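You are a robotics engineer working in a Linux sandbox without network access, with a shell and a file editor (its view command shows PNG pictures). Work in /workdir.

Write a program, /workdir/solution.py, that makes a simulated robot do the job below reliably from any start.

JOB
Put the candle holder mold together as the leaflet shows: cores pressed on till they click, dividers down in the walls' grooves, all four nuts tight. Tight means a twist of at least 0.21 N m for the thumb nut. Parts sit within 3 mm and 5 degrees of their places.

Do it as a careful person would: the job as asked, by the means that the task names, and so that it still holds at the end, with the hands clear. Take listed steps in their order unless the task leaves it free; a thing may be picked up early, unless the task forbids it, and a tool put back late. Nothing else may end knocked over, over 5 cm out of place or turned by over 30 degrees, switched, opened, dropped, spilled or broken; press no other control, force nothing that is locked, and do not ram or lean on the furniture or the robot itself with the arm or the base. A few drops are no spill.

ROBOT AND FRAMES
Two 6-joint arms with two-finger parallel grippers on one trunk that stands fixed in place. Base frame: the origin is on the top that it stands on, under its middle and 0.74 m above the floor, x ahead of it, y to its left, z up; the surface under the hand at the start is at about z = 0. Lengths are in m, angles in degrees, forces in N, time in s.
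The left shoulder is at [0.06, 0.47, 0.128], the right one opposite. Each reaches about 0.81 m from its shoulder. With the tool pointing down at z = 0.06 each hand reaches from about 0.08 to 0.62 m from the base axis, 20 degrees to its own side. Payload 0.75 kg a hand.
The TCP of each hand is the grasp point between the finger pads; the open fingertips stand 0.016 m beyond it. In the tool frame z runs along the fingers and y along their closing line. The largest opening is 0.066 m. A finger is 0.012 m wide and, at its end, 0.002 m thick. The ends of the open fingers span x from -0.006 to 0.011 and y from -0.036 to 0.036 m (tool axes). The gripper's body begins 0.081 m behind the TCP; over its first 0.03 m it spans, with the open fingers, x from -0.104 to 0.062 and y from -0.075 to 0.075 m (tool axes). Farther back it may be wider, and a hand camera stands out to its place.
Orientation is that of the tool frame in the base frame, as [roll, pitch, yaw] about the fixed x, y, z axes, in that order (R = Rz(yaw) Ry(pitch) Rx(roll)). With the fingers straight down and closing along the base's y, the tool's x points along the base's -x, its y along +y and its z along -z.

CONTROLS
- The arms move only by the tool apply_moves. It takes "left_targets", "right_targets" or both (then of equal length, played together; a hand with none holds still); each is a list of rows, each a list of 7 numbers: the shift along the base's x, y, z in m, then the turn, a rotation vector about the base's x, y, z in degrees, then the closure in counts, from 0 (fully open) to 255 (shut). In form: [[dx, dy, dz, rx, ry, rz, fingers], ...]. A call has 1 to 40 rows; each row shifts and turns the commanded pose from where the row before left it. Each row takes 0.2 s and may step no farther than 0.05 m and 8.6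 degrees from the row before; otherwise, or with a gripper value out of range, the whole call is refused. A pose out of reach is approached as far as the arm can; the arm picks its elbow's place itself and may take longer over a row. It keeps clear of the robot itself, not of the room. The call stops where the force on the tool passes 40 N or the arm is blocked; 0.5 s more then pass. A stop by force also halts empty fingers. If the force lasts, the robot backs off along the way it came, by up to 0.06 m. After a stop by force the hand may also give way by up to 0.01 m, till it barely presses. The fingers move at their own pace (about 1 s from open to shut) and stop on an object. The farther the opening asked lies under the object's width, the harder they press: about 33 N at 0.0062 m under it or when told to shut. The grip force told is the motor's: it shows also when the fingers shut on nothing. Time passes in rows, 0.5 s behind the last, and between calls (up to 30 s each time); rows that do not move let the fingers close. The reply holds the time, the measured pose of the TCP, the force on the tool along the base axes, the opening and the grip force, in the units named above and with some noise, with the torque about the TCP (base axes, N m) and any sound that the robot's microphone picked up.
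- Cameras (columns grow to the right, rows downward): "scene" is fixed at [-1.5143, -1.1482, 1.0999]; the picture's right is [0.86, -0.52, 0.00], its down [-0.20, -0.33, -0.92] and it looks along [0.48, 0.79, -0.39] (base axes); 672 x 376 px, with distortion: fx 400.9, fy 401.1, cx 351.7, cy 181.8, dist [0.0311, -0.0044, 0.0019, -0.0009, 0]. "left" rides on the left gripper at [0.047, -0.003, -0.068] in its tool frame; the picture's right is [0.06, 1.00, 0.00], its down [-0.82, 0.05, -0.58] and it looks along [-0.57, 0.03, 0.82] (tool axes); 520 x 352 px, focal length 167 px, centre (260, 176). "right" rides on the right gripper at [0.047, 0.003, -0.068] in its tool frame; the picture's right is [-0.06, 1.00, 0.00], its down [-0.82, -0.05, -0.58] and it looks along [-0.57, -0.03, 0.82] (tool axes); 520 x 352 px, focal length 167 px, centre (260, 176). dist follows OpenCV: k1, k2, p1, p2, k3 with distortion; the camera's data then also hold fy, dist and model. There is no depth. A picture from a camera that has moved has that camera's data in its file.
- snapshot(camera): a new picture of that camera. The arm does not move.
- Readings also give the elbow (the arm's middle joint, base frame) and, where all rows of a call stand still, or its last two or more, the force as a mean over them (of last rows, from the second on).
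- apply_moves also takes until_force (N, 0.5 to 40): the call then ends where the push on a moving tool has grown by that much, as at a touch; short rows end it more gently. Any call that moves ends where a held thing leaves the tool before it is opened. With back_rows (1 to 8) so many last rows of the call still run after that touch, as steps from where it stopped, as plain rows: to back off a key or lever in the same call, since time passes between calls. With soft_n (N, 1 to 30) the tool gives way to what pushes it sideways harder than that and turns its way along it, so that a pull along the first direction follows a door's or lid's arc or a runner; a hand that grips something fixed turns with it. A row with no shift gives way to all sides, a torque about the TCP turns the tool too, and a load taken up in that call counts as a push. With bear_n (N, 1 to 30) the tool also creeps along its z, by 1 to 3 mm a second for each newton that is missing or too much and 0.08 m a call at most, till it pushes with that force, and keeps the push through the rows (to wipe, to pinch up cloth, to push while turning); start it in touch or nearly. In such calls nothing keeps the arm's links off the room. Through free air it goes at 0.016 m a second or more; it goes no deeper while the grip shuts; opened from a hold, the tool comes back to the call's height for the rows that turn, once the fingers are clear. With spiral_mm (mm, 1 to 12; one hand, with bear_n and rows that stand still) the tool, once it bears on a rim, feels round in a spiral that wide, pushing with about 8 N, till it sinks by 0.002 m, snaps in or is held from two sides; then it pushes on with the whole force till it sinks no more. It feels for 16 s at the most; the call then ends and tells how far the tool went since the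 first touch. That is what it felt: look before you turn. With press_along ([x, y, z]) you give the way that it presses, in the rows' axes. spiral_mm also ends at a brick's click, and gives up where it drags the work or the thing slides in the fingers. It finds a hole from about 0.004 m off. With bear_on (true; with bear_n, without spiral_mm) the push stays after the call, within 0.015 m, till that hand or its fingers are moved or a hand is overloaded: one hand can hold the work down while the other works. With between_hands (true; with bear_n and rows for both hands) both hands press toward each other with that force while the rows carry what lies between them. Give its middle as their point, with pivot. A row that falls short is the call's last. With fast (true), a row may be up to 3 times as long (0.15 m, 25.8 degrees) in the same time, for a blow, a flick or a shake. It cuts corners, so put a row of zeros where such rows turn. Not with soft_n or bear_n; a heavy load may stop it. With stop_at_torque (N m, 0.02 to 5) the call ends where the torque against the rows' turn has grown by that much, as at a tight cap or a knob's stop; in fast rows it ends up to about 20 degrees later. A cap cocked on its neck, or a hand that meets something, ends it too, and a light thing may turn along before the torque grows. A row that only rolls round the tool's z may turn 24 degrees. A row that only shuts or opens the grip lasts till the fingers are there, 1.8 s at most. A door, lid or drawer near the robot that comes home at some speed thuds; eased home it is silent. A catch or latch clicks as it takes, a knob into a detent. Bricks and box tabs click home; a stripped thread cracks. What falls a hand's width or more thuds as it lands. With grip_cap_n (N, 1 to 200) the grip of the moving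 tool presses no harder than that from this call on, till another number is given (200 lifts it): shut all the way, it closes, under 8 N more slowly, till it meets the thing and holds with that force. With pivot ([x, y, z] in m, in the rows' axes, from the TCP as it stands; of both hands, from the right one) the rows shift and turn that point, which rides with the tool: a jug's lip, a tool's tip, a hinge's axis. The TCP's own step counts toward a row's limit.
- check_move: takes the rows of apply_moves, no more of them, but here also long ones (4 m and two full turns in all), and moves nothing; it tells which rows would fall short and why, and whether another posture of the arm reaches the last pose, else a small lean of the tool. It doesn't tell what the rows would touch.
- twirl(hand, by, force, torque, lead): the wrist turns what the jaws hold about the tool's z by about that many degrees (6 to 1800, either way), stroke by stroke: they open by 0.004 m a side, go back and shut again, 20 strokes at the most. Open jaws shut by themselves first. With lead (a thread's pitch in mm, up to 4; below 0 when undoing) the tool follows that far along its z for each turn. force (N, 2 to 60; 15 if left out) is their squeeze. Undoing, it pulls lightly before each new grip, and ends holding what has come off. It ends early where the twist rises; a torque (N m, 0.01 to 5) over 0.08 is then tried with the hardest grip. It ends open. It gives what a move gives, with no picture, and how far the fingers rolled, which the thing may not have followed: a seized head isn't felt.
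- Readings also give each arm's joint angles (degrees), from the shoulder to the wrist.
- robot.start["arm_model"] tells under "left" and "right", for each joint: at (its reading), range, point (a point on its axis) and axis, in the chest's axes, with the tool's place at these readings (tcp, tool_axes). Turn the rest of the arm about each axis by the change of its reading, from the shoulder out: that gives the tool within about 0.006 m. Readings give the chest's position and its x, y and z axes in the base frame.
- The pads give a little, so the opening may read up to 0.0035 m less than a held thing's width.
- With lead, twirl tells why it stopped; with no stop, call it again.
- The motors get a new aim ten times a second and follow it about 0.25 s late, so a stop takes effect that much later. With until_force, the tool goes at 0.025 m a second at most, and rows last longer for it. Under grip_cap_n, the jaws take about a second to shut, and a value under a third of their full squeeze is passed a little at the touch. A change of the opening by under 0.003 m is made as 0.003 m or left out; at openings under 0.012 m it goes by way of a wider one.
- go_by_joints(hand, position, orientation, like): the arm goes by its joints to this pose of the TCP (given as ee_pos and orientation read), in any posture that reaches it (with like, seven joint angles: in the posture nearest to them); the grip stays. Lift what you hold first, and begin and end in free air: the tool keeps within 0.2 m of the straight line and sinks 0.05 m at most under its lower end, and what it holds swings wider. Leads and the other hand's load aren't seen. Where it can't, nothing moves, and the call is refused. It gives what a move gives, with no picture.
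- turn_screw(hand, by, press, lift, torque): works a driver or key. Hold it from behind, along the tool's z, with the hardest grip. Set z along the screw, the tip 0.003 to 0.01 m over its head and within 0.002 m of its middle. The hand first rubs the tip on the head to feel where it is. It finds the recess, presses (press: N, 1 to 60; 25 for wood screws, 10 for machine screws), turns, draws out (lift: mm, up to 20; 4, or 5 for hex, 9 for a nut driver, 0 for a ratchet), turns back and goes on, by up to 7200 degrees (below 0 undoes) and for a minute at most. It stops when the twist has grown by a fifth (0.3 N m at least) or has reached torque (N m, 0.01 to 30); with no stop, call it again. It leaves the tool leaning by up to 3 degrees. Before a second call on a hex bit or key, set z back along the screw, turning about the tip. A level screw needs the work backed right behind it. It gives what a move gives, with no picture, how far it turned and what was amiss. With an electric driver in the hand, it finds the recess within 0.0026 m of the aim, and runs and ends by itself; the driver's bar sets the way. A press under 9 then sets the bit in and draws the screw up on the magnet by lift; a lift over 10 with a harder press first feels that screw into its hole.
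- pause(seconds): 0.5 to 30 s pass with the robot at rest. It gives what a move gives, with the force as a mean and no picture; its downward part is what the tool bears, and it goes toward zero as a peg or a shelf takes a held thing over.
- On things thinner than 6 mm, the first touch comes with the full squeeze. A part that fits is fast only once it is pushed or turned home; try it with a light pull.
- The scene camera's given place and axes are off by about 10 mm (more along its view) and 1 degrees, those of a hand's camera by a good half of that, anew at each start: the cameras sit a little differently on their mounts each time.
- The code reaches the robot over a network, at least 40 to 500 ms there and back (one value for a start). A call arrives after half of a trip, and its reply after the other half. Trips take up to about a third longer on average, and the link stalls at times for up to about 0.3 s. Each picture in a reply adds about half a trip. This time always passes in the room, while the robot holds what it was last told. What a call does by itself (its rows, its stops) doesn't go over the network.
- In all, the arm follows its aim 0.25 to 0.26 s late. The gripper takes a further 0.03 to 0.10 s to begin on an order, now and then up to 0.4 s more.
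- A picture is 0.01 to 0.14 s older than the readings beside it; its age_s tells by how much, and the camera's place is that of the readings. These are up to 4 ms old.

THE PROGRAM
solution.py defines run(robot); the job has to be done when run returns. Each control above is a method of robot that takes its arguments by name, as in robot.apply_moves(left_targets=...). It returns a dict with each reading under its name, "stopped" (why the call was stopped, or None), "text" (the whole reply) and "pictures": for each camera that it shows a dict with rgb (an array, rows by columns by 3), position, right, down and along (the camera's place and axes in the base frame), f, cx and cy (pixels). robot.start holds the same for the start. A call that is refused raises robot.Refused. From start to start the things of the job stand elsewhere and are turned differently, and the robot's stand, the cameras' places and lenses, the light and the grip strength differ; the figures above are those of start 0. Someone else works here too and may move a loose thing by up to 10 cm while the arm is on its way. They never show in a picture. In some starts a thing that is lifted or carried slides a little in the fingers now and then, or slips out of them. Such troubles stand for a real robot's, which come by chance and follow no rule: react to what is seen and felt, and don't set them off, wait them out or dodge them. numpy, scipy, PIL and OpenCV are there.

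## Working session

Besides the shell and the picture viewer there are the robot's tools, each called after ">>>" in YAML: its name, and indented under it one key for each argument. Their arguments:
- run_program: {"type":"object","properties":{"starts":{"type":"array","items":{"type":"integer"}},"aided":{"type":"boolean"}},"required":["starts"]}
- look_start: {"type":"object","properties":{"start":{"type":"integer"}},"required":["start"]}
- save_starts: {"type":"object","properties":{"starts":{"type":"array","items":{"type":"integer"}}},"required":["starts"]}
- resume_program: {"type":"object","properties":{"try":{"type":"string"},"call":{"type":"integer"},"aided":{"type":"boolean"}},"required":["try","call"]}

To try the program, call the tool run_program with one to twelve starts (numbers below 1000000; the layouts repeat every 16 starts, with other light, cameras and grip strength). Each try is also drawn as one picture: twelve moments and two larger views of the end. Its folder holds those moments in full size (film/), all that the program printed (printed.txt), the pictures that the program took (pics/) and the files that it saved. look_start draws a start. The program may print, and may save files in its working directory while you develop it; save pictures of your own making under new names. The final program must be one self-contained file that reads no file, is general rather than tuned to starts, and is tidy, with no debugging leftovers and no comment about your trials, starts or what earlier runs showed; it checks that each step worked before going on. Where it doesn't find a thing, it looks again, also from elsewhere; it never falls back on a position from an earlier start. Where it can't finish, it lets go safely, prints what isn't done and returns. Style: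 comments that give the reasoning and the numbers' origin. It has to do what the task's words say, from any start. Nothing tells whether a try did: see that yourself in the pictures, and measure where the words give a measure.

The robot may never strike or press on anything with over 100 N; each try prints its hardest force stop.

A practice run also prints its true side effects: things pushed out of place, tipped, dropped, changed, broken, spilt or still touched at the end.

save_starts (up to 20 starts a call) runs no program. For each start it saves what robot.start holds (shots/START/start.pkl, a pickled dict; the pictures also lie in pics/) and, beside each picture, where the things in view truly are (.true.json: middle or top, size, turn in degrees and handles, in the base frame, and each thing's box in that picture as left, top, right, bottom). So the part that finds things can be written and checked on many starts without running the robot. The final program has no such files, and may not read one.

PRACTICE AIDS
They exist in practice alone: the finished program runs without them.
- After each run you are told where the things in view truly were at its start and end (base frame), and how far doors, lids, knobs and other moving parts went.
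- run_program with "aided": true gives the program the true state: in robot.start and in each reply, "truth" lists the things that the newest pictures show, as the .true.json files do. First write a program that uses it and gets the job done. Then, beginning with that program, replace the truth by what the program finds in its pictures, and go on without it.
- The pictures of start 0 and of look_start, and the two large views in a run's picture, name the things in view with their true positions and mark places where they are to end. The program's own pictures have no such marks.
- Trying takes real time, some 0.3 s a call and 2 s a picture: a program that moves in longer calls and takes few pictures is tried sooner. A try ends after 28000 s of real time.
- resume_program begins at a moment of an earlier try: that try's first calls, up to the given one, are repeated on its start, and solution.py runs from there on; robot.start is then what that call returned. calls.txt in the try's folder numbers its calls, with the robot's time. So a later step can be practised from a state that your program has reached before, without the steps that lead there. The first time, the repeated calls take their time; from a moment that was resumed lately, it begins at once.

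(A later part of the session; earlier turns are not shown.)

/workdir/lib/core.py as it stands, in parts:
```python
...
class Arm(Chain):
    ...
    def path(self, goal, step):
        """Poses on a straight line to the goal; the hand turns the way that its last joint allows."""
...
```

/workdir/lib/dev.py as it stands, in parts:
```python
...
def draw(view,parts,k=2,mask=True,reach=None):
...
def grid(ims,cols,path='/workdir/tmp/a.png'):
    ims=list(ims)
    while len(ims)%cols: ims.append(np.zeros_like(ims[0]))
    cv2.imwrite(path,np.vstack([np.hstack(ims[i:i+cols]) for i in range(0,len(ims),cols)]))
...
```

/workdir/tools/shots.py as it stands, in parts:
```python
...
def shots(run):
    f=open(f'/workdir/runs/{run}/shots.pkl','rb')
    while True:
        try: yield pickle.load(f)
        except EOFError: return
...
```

>>> run_program:
  starts: [200,201,202,203]

```text
start 200: the program ran to its end; ended at 1658 s after 732 calls; force stops 0; side effects: none; picture: runs/026_start200/film.png
truly, at the start (base frame, m): mold base plate middle [0.19, 0.069, 0.038], turned -90.0 degrees; grooved mold wall middle [0.458, 0.238, 0.02], turned 0.0 degrees; grooved mold wall middle [0.251, 0.317, 0.02], turned -166.0 degrees; mold divider middle [0.221, -0.205, 0.026], turned -90.0 degrees; mold divider middle [0.257, -0.205, 0.026], turned -90.0 degrees; mold divider middle [0.293, -0.205, 0.026], turned -90.0 degrees; mold divider middle [0.329, -0.205, 0.026], turned -90.0 degrees; round mold core middle [0.376, -0.015, 0.009], turned -74.0 degrees; round mold core middle [0.145, -0.174, 0.009], turned 143.0 degrees; round mold core middle [0.378, 0.052, 0.009], turned -79.0 degrees; thumb nut middle [0.36, -0.116, 0.007], turned 68.0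 degrees; thumb nut middle [0.384, -0.253, 0.007], turned -163.0 degrees; thumb nut middle [0.325, -0.296, 0.007], turned 44.0 degrees; thumb nut middle [0.401, -0.171, 0.007], turned -120.0 degrees; leaflet middle [0.569, -0.021, 0.133], turned -94.0 degrees; large mixing cup middle [0.57, -0.44, 0.054], turned 131.0 degrees
truly, at the end (base frame, m): mold base plate middle [0.189, 0.07, 0.038], turned -90.0 degrees; grooved mold wall middle [0.147, 0.07, 0.037], turned -90.0 degrees; grooved mold wall middle [0.232, 0.069, 0.037], turned 89.0 degrees; mold divider middle [0.19, 0.035, 0.037], turned 179.0 degrees; mold divider middle [0.191, 0.173, 0.037], turned 0.0 degrees; mold divider middle [0.191, 0.103, 0.037], turned 0.0 degrees; mold divider middle [0.189, -0.034, 0.037], turned 179.0 degrees; round mold core middle [0.19, 0.139, 0.026], turned -96.0 degrees; thumb nut middle [0.146, -0.054, 0.064], turned 82.0 degrees; thumb nut middle [0.233, 0.193, 0.064], turned 141.0 degrees; thumb nut middle [0.231, -0.055, 0.064], turned 82.0 degrees; thumb nut middle [0.148, 0.194, 0.064], turned -21.0 degrees; poured mosaic piece middle [0.21, 0.504, 0.008], turned -120.0 degrees; poured mosaic piece middle [0.316, 0.506, 0.008], turned -75.0 degrees; poured mosaic piece middle [0.21, 0.605, 0.008], turned -20.0 degrees; poured mosaic piece middle [0.413, 0.506, 0.008], turned -140.0 degrees
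The mold is together, and all four nuts are tight.

start 201: the program ran to its end; ended at 1506 s after 698 calls; force stops 0; side effects: none; picture: runs/026_start201/film.png
truly, at the start (base frame, m): mold base plate middle [0.319, -0.002, 0.038], turned -84.0 degrees; grooved mold wall middle [0.287, 0.289, 0.02], turned -180.0 degrees; grooved mold wall middle [0.369, 0.391, 0.02], turned 178.0 degrees; mold divider middle [0.221, -0.205, 0.026], turned -90.0 degrees; mold divider middle [0.257, -0.205, 0.026], turned -90.0 degrees; mold divider middle [0.293, -0.205, 0.026], turned -90.0 degrees; mold divider middle [0.329, -0.205, 0.026], turned -90.0 degrees; round mold core middle [0.433, 0.225, 0.009], turned -140.0 degrees; round mold core middle [0.393, -0.219, 0.009], turned 148.0 degrees; round mold core middle [0.442, -0.104, 0.009], turned 46.0 degrees; thumb nut middle [0.292, -0.351, 0.007], turned 90.0 degrees; thumb nut middle [0.1, -0.076, 0.007], turned 176.0 degrees; thumb nut middle [0.4, -0.309, 0.007], turned -26.0 degrees; leaflet middle [0.584, 0.03, 0.133], turned -90.0 degrees; large mixing cup middle [0.57, -0.44, 0.054], turned 131.0 degrees; large mixing cup middle [0.62, -0.36, 0.054], turned -86.0 degrees
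truly, at the end (base frame, m): mold base plate middle [0.31, 0.001, 0.038], turned -82.0 degrees; grooved mold wall middle [0.353, 0.006, 0.037], turned 98.0 degrees; grooved mold wall middle [0.268, -0.006, 0.037], turned -82.0 degrees; mold divider middle [0.314, -0.033, 0.037], turned -172.0 degrees; mold divider middle [0.296, 0.102, 0.037], turned 8.0 degrees; mold divider middle [0.307, 0.035, 0.037], turned 8.0 degrees; mold divider middle [0.324, -0.102, 0.037], turned -172.0 degrees; round mold core middle [0.301, 0.069, 0.026], turned -74.0 degrees; round mold core middle [0.319, -0.068, 0.026], turned 71.0 degrees; round mold core middle [0.31, 0.001, 0.026], turned -45.0 degrees; thumb nut middle [0.369, -0.116, 0.064], turned 144.0 degrees; thumb nut middle [0.251, 0.118, 0.064], turned 132.0 degrees; thumb nut middle [0.284, -0.128, 0.064], turned 75.0 degrees; thumb nut middle [0.335, 0.129, 0.064], turned 141.0 degrees; poured mosaic piece middle [0.21, 0.504, 0.008], turned -120.0 degrees; poured mosaic piece middle [0.316, 0.506, 0.008], turned -75.0 degrees
The mold is together, and all four nuts are tight.

start 202: the program ran to its end; ended at 1686 s after 745 calls; force stops 0; side effects: none; picture: runs/026_start202/film.png
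truly, at the start (base frame, m): mold base plate middle [0.306, 0.067, 0.038], turned -85.0 degrees; grooved mold wall middle [0.35, 0.276, 0.02], turned -176.0 degrees; grooved mold wall middle [0.314, 0.349, 0.02], turned -170.0 degrees; mold divider middle [0.221, -0.205, 0.026], turned -90.0 degrees; mold divider middle [0.257, -0.205, 0.026], turned -90.0 degrees; mold divider middle [0.293, -0.205, 0.026], turned -90.0 degrees; mold divider middle [0.329, -0.205, 0.026], turned -90.0 degrees; round mold core middle [0.425, 0.168, 0.009], turned -99.0 degrees; round mold core middle [0.426, -0.128, 0.009], turned -151.0 degrees; round mold core middle [0.44, -0.335, 0.009], turned -104.0 degrees; thumb nut middle [0.327, -0.123, 0.007], turned -122.0 degrees; thumb nut middle [0.45, -0.222, 0.007], turned -74.0 degrees; thumb nut middle [0.431, 0.079, 0.007], turned 165.0 degrees; thumb nut middle [0.377, -0.311, 0.007], turned 177.0 degrees; leaflet middle [0.584, 0.03, 0.133], turned -90.0 degrees
truly, at the end (base frame, m): mold base plate middle [0.296, 0.065, 0.038], turned -86.0 degrees; grooved mold wall middle [0.253, 0.062, 0.037], turned -86.0 degrees; grooved mold wall middle [0.339, 0.068, 0.037], turned 94.0 degrees; mold divider middle [0.304, -0.039, 0.037], turned -176.0 degrees; mold divider middle [0.289, 0.168, 0.037], turned 4.0 degrees; mold divider middle [0.294, 0.099, 0.037], turned 4.0 degrees; mold divider middle [0.297, 0.03, 0.037], turned 4.0 degrees; round mold core middle [0.296, 0.065, 0.026], turned -71.0 degrees; round mold core middle [0.301, -0.004, 0.026], turned 148.0 degrees; round mold core middle [0.292, 0.134, 0.026], turned -76.0 degrees; thumb nut middle [0.347, -0.056, 0.064], turned -135.0 degrees; thumb nut middle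 [0.331, 0.191, 0.064], turned 177.0 degrees; thumb nut middle [0.246, 0.186, 0.064], turned -149.0 degrees; thumb nut middle [0.262, -0.062, 0.064], turned -142.0 degrees; poured mosaic piece middle [0.21, 0.504, 0.008], turned -120.0 degrees; poured mosaic piece middle [0.316, 0.506, 0.008], turned -75.0 degrees
The mold is together, and all four nuts are tight.

start 203: the program ran to its end; ended at 1882 s after 824 calls; force stops 0; side effects: none; picture: runs/026_start203/film.png
truly, at the start (base frame, m): mold base plate middle [0.31, 0.082, 0.038], turned 96.0 degrees; grooved mold wall middle [0.414, 0.112, 0.02], turned 90.0 degrees; grooved mold wall middle [0.207, 0.287, 0.02], turned -172.0 degrees; mold divider middle [0.221, -0.205, 0.026], turned -90.0 degrees; mold divider middle [0.257, -0.205, 0.026], turned -90.0 degrees; mold divider middle [0.293, -0.205, 0.026], turned -90.0 degrees; mold divider middle [0.329, -0.205, 0.026], turned -90.0 degrees; round mold core middle [0.299, 0.389, 0.009], turned 120.0 degrees; round mold core middle [0.165, -0.006, 0.009], turned 136.0 degrees; round mold core middle [0.368, -0.147, 0.009], turned 1.0 degrees; thumb nut middle [0.454, -0.167, 0.007], turned -131.0 degrees; thumb nut middle [0.335, -0.305, 0.007], turned 114.0 degrees; leaflet middle [0.59, 0.073, 0.133], turned -90.0 degrees; large mixing cup middle [0.57, -0.44, 0.054], turned 131.0 degrees; large mixing cup middle [0.62, -0.36, 0.054], turned -86.0 degrees
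truly, at the end (base frame, m): mold base plate middle [0.293, 0.076, 0.038], turned 95.0 degrees; grooved mold wall middle [0.336, 0.08, 0.037], turned 95.0 degrees; grooved mold wall middle [0.251, 0.071, 0.037], turned -85.0 degrees; mold divider middle [0.303, -0.027, 0.037], turned -174.0 degrees; mold divider middle [0.284, 0.178, 0.037], turned 6.0 degrees; mold divider middle [0.289, 0.109, 0.037], turned 6.0 degrees; round mold core middle [0.287, 0.145, 0.026], turned 83.0 degrees; thumb nut middle [0.347, -0.044, 0.064], turned 142.0 degrees; thumb nut middle [0.324, 0.203, 0.064], turned 137.0 degrees; thumb nut middle [0.263, -0.051, 0.064], turned 162.0 degrees; poured mosaic piece middle [0.21, 0.504, 0.008], turned -120.0 degrees; poured mosaic piece middle [0.316, 0.506, 0.008], turned -75.0 degrees; poured mosaic piece middle [0.21, 0.605, 0.008], turned -20.0 degrees; poured mosaic piece middle [0.317, 0.607, 0.008], turned -50.0 degrees; poured mosaic piece middle [0.412, 0.608, 0.008], turned -55.0 degrees; large mixing cup middle [0.57, -0.44, 0.054], turned 131.0 degrees
The mold is together, and all four nuts are tight.
```

View /workdir/runs/026_start203/film.png

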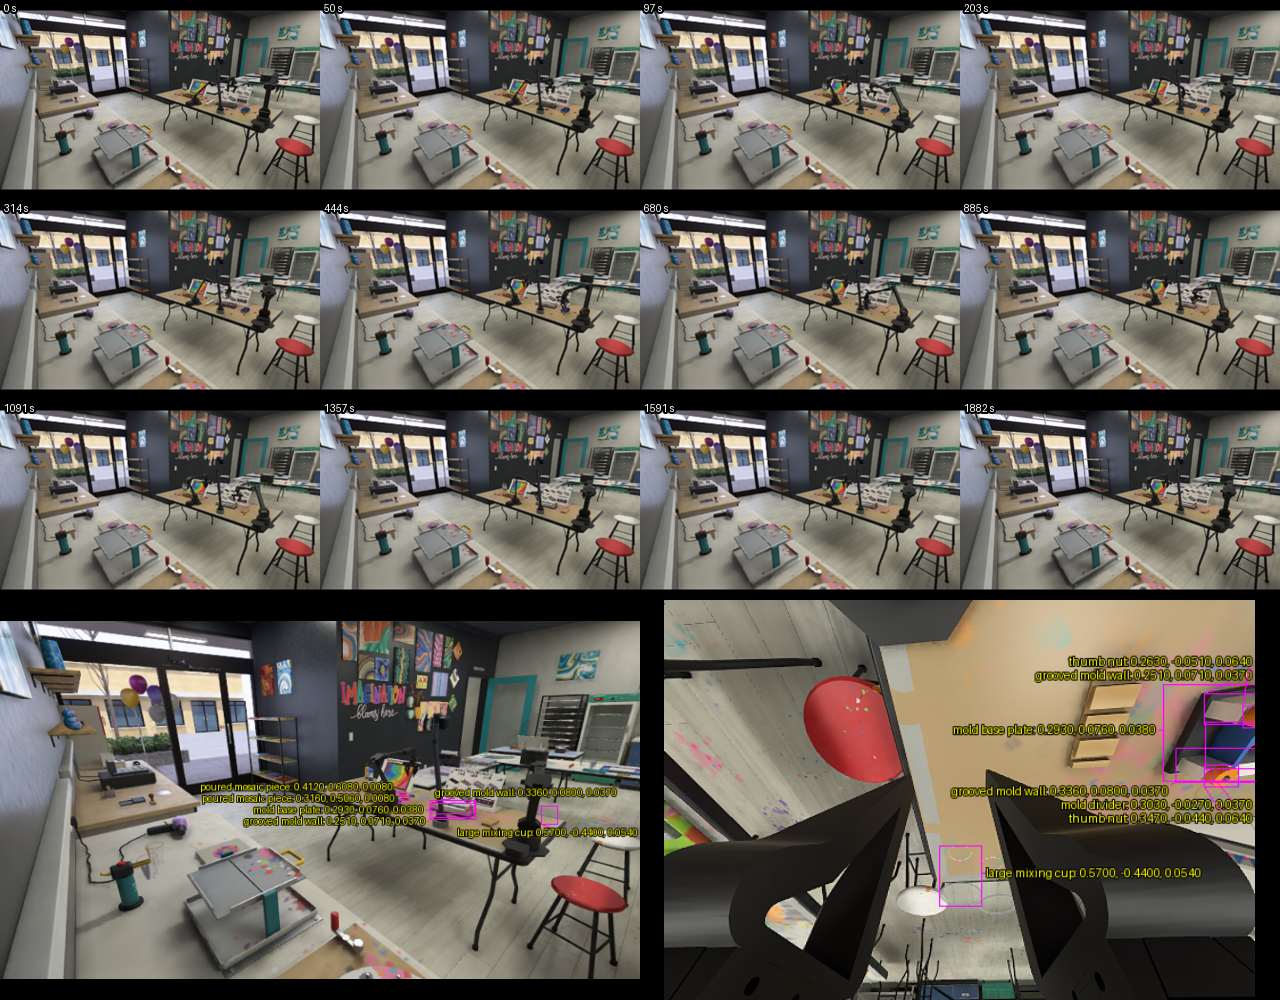

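```bash
cd /workdir; cp solution.py tmp/fallback_026.py; ls runs | tail -12; ls runs/026_start203; cat lib/slip.py; cat lib/hooks.py
```

```text
021_start60
021_start61
021_start62
021_start63
021_start64
021_start65
021_start66
021_start67
026_start200
026_start201
026_start202
026_start203
calls.txt
film
film.png
pics
printed.txt
solution.py
"""practice only: let go of parts at random rows of their carry, to test the recovery"""
import core, pickle, copy
from core import *
from drops import seed, frozen
def job_with(chance,rows=(5,45),limit=2,wrench=False,until=None):
    def job(R):
        rng=seed(R); J=Job(R); count={}; travel=Bench.travel
        def slipping(b,arm,goal,load=None):
            if load is None or load.lying or J.setbacks or count.get(load.kind,0)>=(limit+(load.kind=='nut')) or rng.random()>chance.get(load.kind,0): return travel(b,arm,goal,load)
            count[load.kind]=count.get(load.kind,0)+1; drive=arm.drive
            def cut(rests,**kw):
                del arm.drive
                k=int(rng.integers(rows[0],max(rows[0]+1,min(rows[1],len(rests)-2)))); drive(rests[:k]); J.hold.follow()
                log('SLIP',load.kind,k,'of',len(rests),(load.pose[:3,3]*1e3).round())
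                arm.set_opening(load.size[1]+.008); arm.drive([arm.rest]*3); arm.set_opening(0); raise Trouble('slipped')
            if b.busy is not arm: return travel(b,arm,goal,load)
            arm.drive=cut
            travel(b,arm,goal,load)
        Bench.travel=slipping
        if not wrench: Wrench.tighten=lambda w: setattr(w.nut,'tight',True)
        stock=Bench.take_stock; look=Arm.look; V=[]; T={}
        def spy(a):
            v=look(a); V.append(frozen(v)); T.update({(t['name'],tuple(t['centre'])):t for t in R.truth}); return v
        def take_stock(b):
            V.clear(); T.clear(); Arm.look=spy; n=R.n
            arms=b.arms; b.arms=[]; busy,b.busy=b.busy,None; before=copy.deepcopy(b); b.arms=arms; b.busy=busy
            try: stock(b)
            finally:
                Arm.look=look; pickle.dump((before,list(V),list(T.values())),open(f'stock{n:04d}.pkl','wb'))
                import dev
                for t in T.values():
                    k=dev.KIND.get(t['name'])
                    if k and k!='plate' and (t['tilt']>4 or not any(p.kind==k and p.floor is not None and np.linalg.norm(p.middle()-t['centre'])<.016 for p in b.parts)): log('TRUE',k,t['centre'],'tilt',t['tilt'],'yaw',t['yaw'])
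        Bench.take_stock=take_stock
        if until: J.to_do=lambda:[k for k in list(SEATS)[:until] if J.free_seats(k)]
        J.run()
    return job


# ---- dev hooks
np.set_printoptions(precision=1,suppress=True,linewidth=200)
DEVR=[None]; SHOTS=[]
def log(*a):
    if DEVR[0]: DEVR[0].say(*a)
    else: print(*a)
def log_fit(tag,part,guess,fit):
    d=step_between(guess,fit.pose); sd=np.sqrt(np.diag(fit.covariance))
    log('   ',tag,part.kind,d[:3]*1e3,d[3:]/DEG,f'{fit.matched}/{fit.expected}','sd',sd[:3]*1e3,'' if fit.good() else 'BAD')
def state(a,tag,goal=None):
    log('  ',tag,a.side,'tcp',a.tool[:3,3]*1e3,'' if goal is None else f'err {a.error(goal)*1e3}','F',a.force,'op',round(a.opening*1e3,1),'t',a.reply['time_s'])
def keep(bench,view,tag,part=None):
    import dev,pickle
    R=DEVR[0]
    if R is None: return
    cv2.imwrite(f'v{R.n:04d}_{tag}.jpg',dev.draw(view,bench.parts,2,reach=2),[1,85])
    v=copy.copy(view); v.arm=copy.copy(view.arm); v.arm.robot=None; v.arm.reply=None; v.arm.pairs=[]
    with open('shots.pkl','ab') as f: pickle.dump((R.n,tag,v,bench.parts,part,R.truth),f)
    if part is not None and R.truth:
        T=[t for t in R.truth if dev.KIND.get(t['name'])==part.kind]; P=[t for t in R.truth if dev.KIND.get(t['name'])=='plate']
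        if T and P:
            mid=carry(part.pose,(0,0,part.size[2]/2)); t=min(T,key=lambda t:np.linalg.norm(t['centre']-mid))
            pm=carry(bench.plate.pose,(0,0,.0375))
            log('       est-truth (rel plate)',((mid-pm)-(np.array(t['centre'])-P[0]['centre']))*1e3,'tilt',t['tilt'],'plate',P[0]['centre'],P[0]['yaw'])
def dev_run(robot,job=None):
    import dev,traceback
    DEVR[0]=R=dev.Logged(robot)
    try: (job or run)(R)
    except Exception: R.say(traceback.format_exc()); print('CRASH')
def log_truth(bench):
    import dev
    R=DEVR[0]
    if not R or not R.truth: return
    for t in R.truth:
        k=dev.KIND.get(t['name'])
        if k and k!='plate' and not any(p.kind==k and np.linalg.norm(carry(p.pose,(0,0,p.size[2]/2))-t['centre'])<.016 for p in bench.parts): log('UNSEEN',k,t['centre'],'tilt',t['tilt'],'yaw',t['yaw'])
```

```bash
cd /workdir && cat tools/rec.sh; cat tools/shots.py; sh tools/rec.sh runs/021_start65 | cut -c1-150 | head -60; ls runs/021_start65 | grep -v "^v0" | head -30; sed -n 1,200p lib/dev.py | grep -n "^def \|^class "
```

```text
#!/bin/sh
# what happened after each slip
for r in "$@"; do echo "== $r: $(cat $r/printed.txt | tail -1 | cut -c1-150)"; grep -E "SLIP|TROUBLE|TRUE|fallen |handover|Trace|Error|heard" $r/log.txt | grep -vE "heard: snap|TROUBLE slipped" | sed -E 's/ +/ /g; s/array//; s/^\[([0-9]+)\]/\1/; s/< apply_moves None//' | cut -c1-110 | awk '/SLIP/{printf "\n"} {printf "%s | ",$0} END{print ""}'; done
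import sys,pickle; sys.path.insert(0,'/workdir/lib')
import core as c, dev, numpy as np, cv2
def shots(run):
    f=open(f'/workdir/runs/{run}/shots.pkl','rb')
    while True:
        try: yield pickle.load(f)
        except EOFError: return
def crop(view,pt,w=40,h=40,k=5,im=None):
    u=view.project(c.carry(c.inverse(view.camera),[pt]))[0]; x,y=int(u[0]-w/2),int(u[1]-h/2)
    im=view.raw[:,:,::-1] if im is None else im; s=im.shape[1]//view.raw.shape[1]
    im=cv2.copyMakeBorder(np.ascontiguousarray(im),200*s,200*s,200*s,200*s,cv2.BORDER_CONSTANT)
    x,y=np.clip(x,-200,600),np.clip(y,-200,400)
    return cv2.resize(im[(y+200)*s:(y+200+h)*s,(x+200)*s:(x+200+w)*s],(w*k,h*k),interpolation=cv2.INTER_CUBIC)
== runs/021_start65: Not done: 1 divider(s) not fitted, 4 nut(s) not fitted.  Last trouble: no divider is in sight that a hand could bring to its plac

121 SLIP wall 29 of 37 [259. -18. 96.] | 162 fallen wall (True, ([201.94, -2.58, 25.93]), 7, 39) | 162 TRUE wall [0.206, -0.004, 0.026] tilt 94 yaw -1
280 SLIP wall 12 of 20 [362. -33. 91.] | 311 TRUE wall [0.359, -0.038, 0.02] tilt 180 yaw -87.0 | 
341 SLIP divider 20 of 27 [ 276. -194. 96.] | 382 fallen divider (True, ([ 283.95, -247.19, 3.58]), 7, 173) | 382 TRUE wall [0.329, -0.067, 0.037] til
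calls.txt
film
film.png
log.pkl
log.txt
pics
printed.txt
shots.pkl
solution.py
stock0126.pkl
stock0188.pkl
stock0285.pkl
stock0346.pkl
stock0412.pkl
stock0468.pkl
stock0508.pkl
stock0548.pkl
stock0597.pkl
stock0634.pkl
stock0671.pkl
stock0697.pkl
stock0734.pkl
stock0771.pkl
4:class Logged:
18:def load(run):
25:class Replay:
36:def draw(view,parts,k=2,mask=True,reach=None):
48:def grid(ims,cols,path='/workdir/tmp/a.png'):
52:def state(run,R):
```

```bash
cd /workdir && sed -n 1,70p lib/dev.py; grep -E "SLIP|TROUBLE|TRUE|fallen |handover|locate divider" runs/021_start65/log.txt | sed -n 1,60p | cut -c1-150
```

```text
import pickle, time, numpy as np, cv2, os
import core as c
np.set_printoptions(precision=2,suppress=True,linewidth=200)
class Logged:
    """logs every call"""
    def __init__(s,robot):
        s._r=robot; s.start=robot.start; s.Refused=robot.Refused; s.log=[('start',{},robot.start)]; s.truth={}; s.f=open('log.txt','w'); s.t0=time.time()
        s.lf=open('log.pkl','wb'); pickle.dump(s.log[0],s.lf); s.n=0
    def say(s,*a): print(f'[{s.n}]',*a,file=s.f,flush=True)
    def __getattr__(s,name):
        def f(**kw):
            r=getattr(s._r,name)(**kw); s.n+=1; pickle.dump((name,kw,r if s.n<70 else {k:v for k,v in r.items() if k!="pictures"}),s.lf); s.lf.flush(); s.last=r
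            if 'truth' in r: s.truth=r['truth']
            extra=[l for l in r.get('text','').split('\n') if not l.startswith(('left_','right_','chest','time_s','taken','left joints','right joints'))]
            if extra or r.get('stopped'): s.say('   <',name,r.get('stopped'),extra)
            return r
        return f
def load(run):
    f=open(run+'/log.pkl','rb'); L=[]
    while True:
        try: x=pickle.load(f)
        except EOFError: return L
        if isinstance(x,list): return x
        L.append(x)
class Replay:
    Refused=RuntimeError
    def __init__(s,run): s.log=load(run); s.start=s.log[0][2]; s.n=0; s.truth=s.start.get('truth')
    def say(s,*a): print(f'[{s.n}]',*a)
    def __getattr__(s,name):
        def f(**kw):
            s.n+=1; n,k,r=s.log[s.n]; assert n==name,(s.n,n,name)
            if 'truth' in r: s.truth=r['truth']
            return r
        return f
KIND={'mold base plate':'plate','grooved mold wall':'wall','mold divider':'divider','round mold core':'core','thumb nut':'nut'}
def draw(view,parts,k=2,mask=True,reach=None):
    im=cv2.resize(np.uint8(np.clip(view.raw,0,255))[:,:,::-1],None,fx=k,fy=k,interpolation=cv2.INTER_CUBIC)
    if mask:
        cs,_=cv2.findContours(cv2.resize(view.fingers,None,fx=k,fy=k,interpolation=cv2.INTER_NEAREST),cv2.RETR_LIST,cv2.CHAIN_APPROX_SIMPLE); cv2.drawContours(im,cs,-1,(0,200,255),1)
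    def dots(U,col):
        for u in U:
            if abs(u).max()<2000: cv2.circle(im,tuple(np.round(((u+.5)*k-.5)*16).astype(int)),16,col,-1,cv2.LINE_AA,4)
    for p in parts:
        L=c.inverse(view.camera)@p.pose; E=p.edges(c.inverse(L)[:3,3]); X=c.carry(L,E[:,:3]); U=view.project(X); ok=(X[:,2]>.02)&view.shows(U)&~view.hidden(X,c.solids_of(parts,p))
        dots(U[ok],(0,255,0))
        if reach: dots(c.Sighting(view,E,L,reach,c.solids_of(parts,p)).pixels,(0,0,255))
    return im
def grid(ims,cols,path='/workdir/tmp/a.png'):
    ims=list(ims)
    while len(ims)%cols: ims.append(np.zeros_like(ims[0]))
    cv2.imwrite(path,np.vstack([np.hstack(ims[i:i+cols]) for i in range(0,len(ims),cols)]))
def state(run,R):
    """calibrated arms and parts of a survey-only run"""
    import sys,io,contextlib; p=f'/workdir/tmp/{run}.pkl'
    if not os.path.exists(p):
        sys.path.insert(0,'/workdir/tools'); import t_cal
        with contextlib.redirect_stdout(io.StringIO()): arms,V,parts=t_cal.cal('/workdir/runs/'+run)
        for a in arms: a.robot=None
        pickle.dump((arms,V,parts),open(p,'wb'))
    arms,V,parts=pickle.load(open(p,'rb'))
    for a in arms:
        a.robot=R
        if R and 'left_ee_pos' in R.start: a.note(R.start); a.rest=a.joints; a.drag=getattr(a,'drag',c.DRAG)
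    return arms,V,parts
[121] SLIP wall 29 of 37 [259. -18.  96.]
[124] TROUBLE slipped
[162] fallen wall (True, array([201.94,  -2.58,  25.93]), 7, 39)
[162] TRUE wall [0.206, -0.004, 0.026] tilt 94 yaw -141.0
[168] plan wall right handover 0.009
[176] TROUBLE the wall is not where it was
[222] fallen wall (True, array([400.99,  -0.34,  10.14]), 0, -89)
[222] TRUE wall [0.406, -0.003, 0.011] tilt 90 yaw -90.0
[228] plan wall right handover 0.009
[280] SLIP wall 12 of 20 [362. -33.  91.]
[283] TROUBLE slipped
[311] TRUE wall [0.359, -0.038, 0.02] tilt 180 yaw -87.0
[337]     locate divider [-0.84 -0.09  0.24] [-0.02 -0.01  0.06] 66/66 sd [0.14 0.11 0.32] 
[341] SLIP divider 20 of 27 [ 276. -194.   96.]
[344] TROUBLE slipped
[382] fallen divider (True, array([ 283.95, -247.19,    3.58]), 7, 173)
[382] TRUE wall [0.329, -0.067, 0.037] tilt 180 yaw -87.0
[382] TRUE divider [0.287, -0.249, 0.003] tilt 90 yaw -7.0
[382] TRUE divider [0.331, -0.305, 0.026] tilt 10 yaw -90.0
[385]     locate divider [-0.71 -0.21  0.65] [ 0.02 -0.06 -0.13] 56/66 sd [0.16 0.12 0.34] 
[411]     locate divider [-1.82  0.2   0.06] [ 0.   -0.   -0.02] 38/66 sd [0.15 0.13 0.71] BAD
[411] TROUBLE the divider is not where it was
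[438] TRUE wall [0.33, -0.066, 0.037] tilt 180 yaw -87.0
[438] TRUE divider [0.287, -0.249, 0.003] tilt 90 yaw -7.0
[441]     locate divider [-0.61 -0.01  0.07] [ 0.01 -0.01 -0.08] 43/66 sd [0.15 0.13 0.71] 
[467]     locate divider [-2.08 -0.13  0.06] [ 0.   -0.    0.22] 38/66 sd [0.15 0.13 0.71] BAD
[467] TROUBLE the divider is not where it was
[504] fallen divider (True, array([ 284.01, -247.27,    3.78]), 6, 173)
[504] TRUE wall [0.33, -0.067, 0.037] tilt 180 yaw -87.0
[504] TRUE divider [0.287, -0.249, 0.003] tilt 90 yaw -7.0
[507]     locate divider [-2.19  0.18  0.06] [ 0.   -0.    0.09] 38/66 sd [0.15 0.13 0.71] BAD
[507] TROUBLE the divider is not where it was
[544] fallen divider (True, array([ 283.93, -247.  ,    3.38]), 1, 173)
[544] TRUE wall [0.33, -0.067, 0.037] tilt 180 yaw -87.0
[544] TRUE divider [0.287, -0.249, 0.003] tilt 90 yaw -7.0
[547]     locate divider [-2.48 -0.45  0.06] [ 0.   -0.01  0.64] 39/66 sd [0.15 0.13 0.71] BAD
[547] TROUBLE the divider is not where it was
[574] TRUE wall [0.33, -0.067, 0.037] tilt 180 yaw -87.0
[574] TRUE divider [0.287, -0.249, 0.003] tilt 90 yaw -7.0
[577]     locate divider [-1.    0.03  1.08] [ 0.   -0.08 -0.02] 56/64 sd [0.18 0.12 0.36] 
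[596] TROUBLE no divider is in sight that a hand could bring to its place
[633] fallen divider (True, array([ 284.  , -247.29,    3.67]), 7, 173)
[633] TRUE wall [0.33, -0.067, 0.037] tilt 180 yaw -87.0
[633] TRUE divider [0.287, -0.249, 0.003] tilt 90 yaw -7.0
[633] TROUBLE no divider is in sight that a hand could bring to its place
[670] fallen divider (True, array([ 283.94, -247.  ,    3.07]), 2, 173)
[670] TRUE wall [0.33, -0.067, 0.037] tilt 180 yaw -87.0
[670] TRUE divider [0.287, -0.249, 0.003] tilt 90 yaw -7.0
[670] TROUBLE no divider is in sight that a hand could bring to its place
[697] TRUE wall [0.33, -0.067, 0.037] tilt 180 yaw -87.0
[697] TRUE divider [0.287, -0.249, 0.003] tilt 90 yaw -7.0
[697] TROUBLE no divider is in sight that a hand could bring to its place
[733] fallen divider (True, array([ 283.96, -247.26,    3.76]), 6, 173)
[733] TRUE wall [0.33, -0.067, 0.037] tilt 180 yaw -87.0
[733] TRUE divider [0.287, -0.249, 0.003] tilt 90 yaw -7.0
[733] TROUBLE no divider is in sight that a hand could bring to its place
[770] fallen divider (True, array([ 283.93, -247.15,    3.56]), 1, 173)
[770] TRUE wall [0.33, -0.067, 0.037] tilt 180 yaw -87.0
[770] TRUE divider [0.287, -0.249, 0.003] tilt 90 yaw -7.0
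[770] TROUBLE no divider is in sight that a hand could bring to its place
```

```bash
cd /workdir && cat > tmp/v1.py <<'E'
import sys; sys.path.insert(0,'/workdir/tools')
from shots import *
ims=[]
for n,tag,view,parts,part,truth in shots('021_start65'):
    if (tag=='above' and n in (176,411,467,507)) or tag=='offer':
        print(n,tag)
        ims.append(dev.draw(view,parts,1,reach=2)); 
dev.grid(ims,2)
E
python3 tmp/v1.py
```

```text
170 offer
230 offer
411 above
467 above
507 above
```

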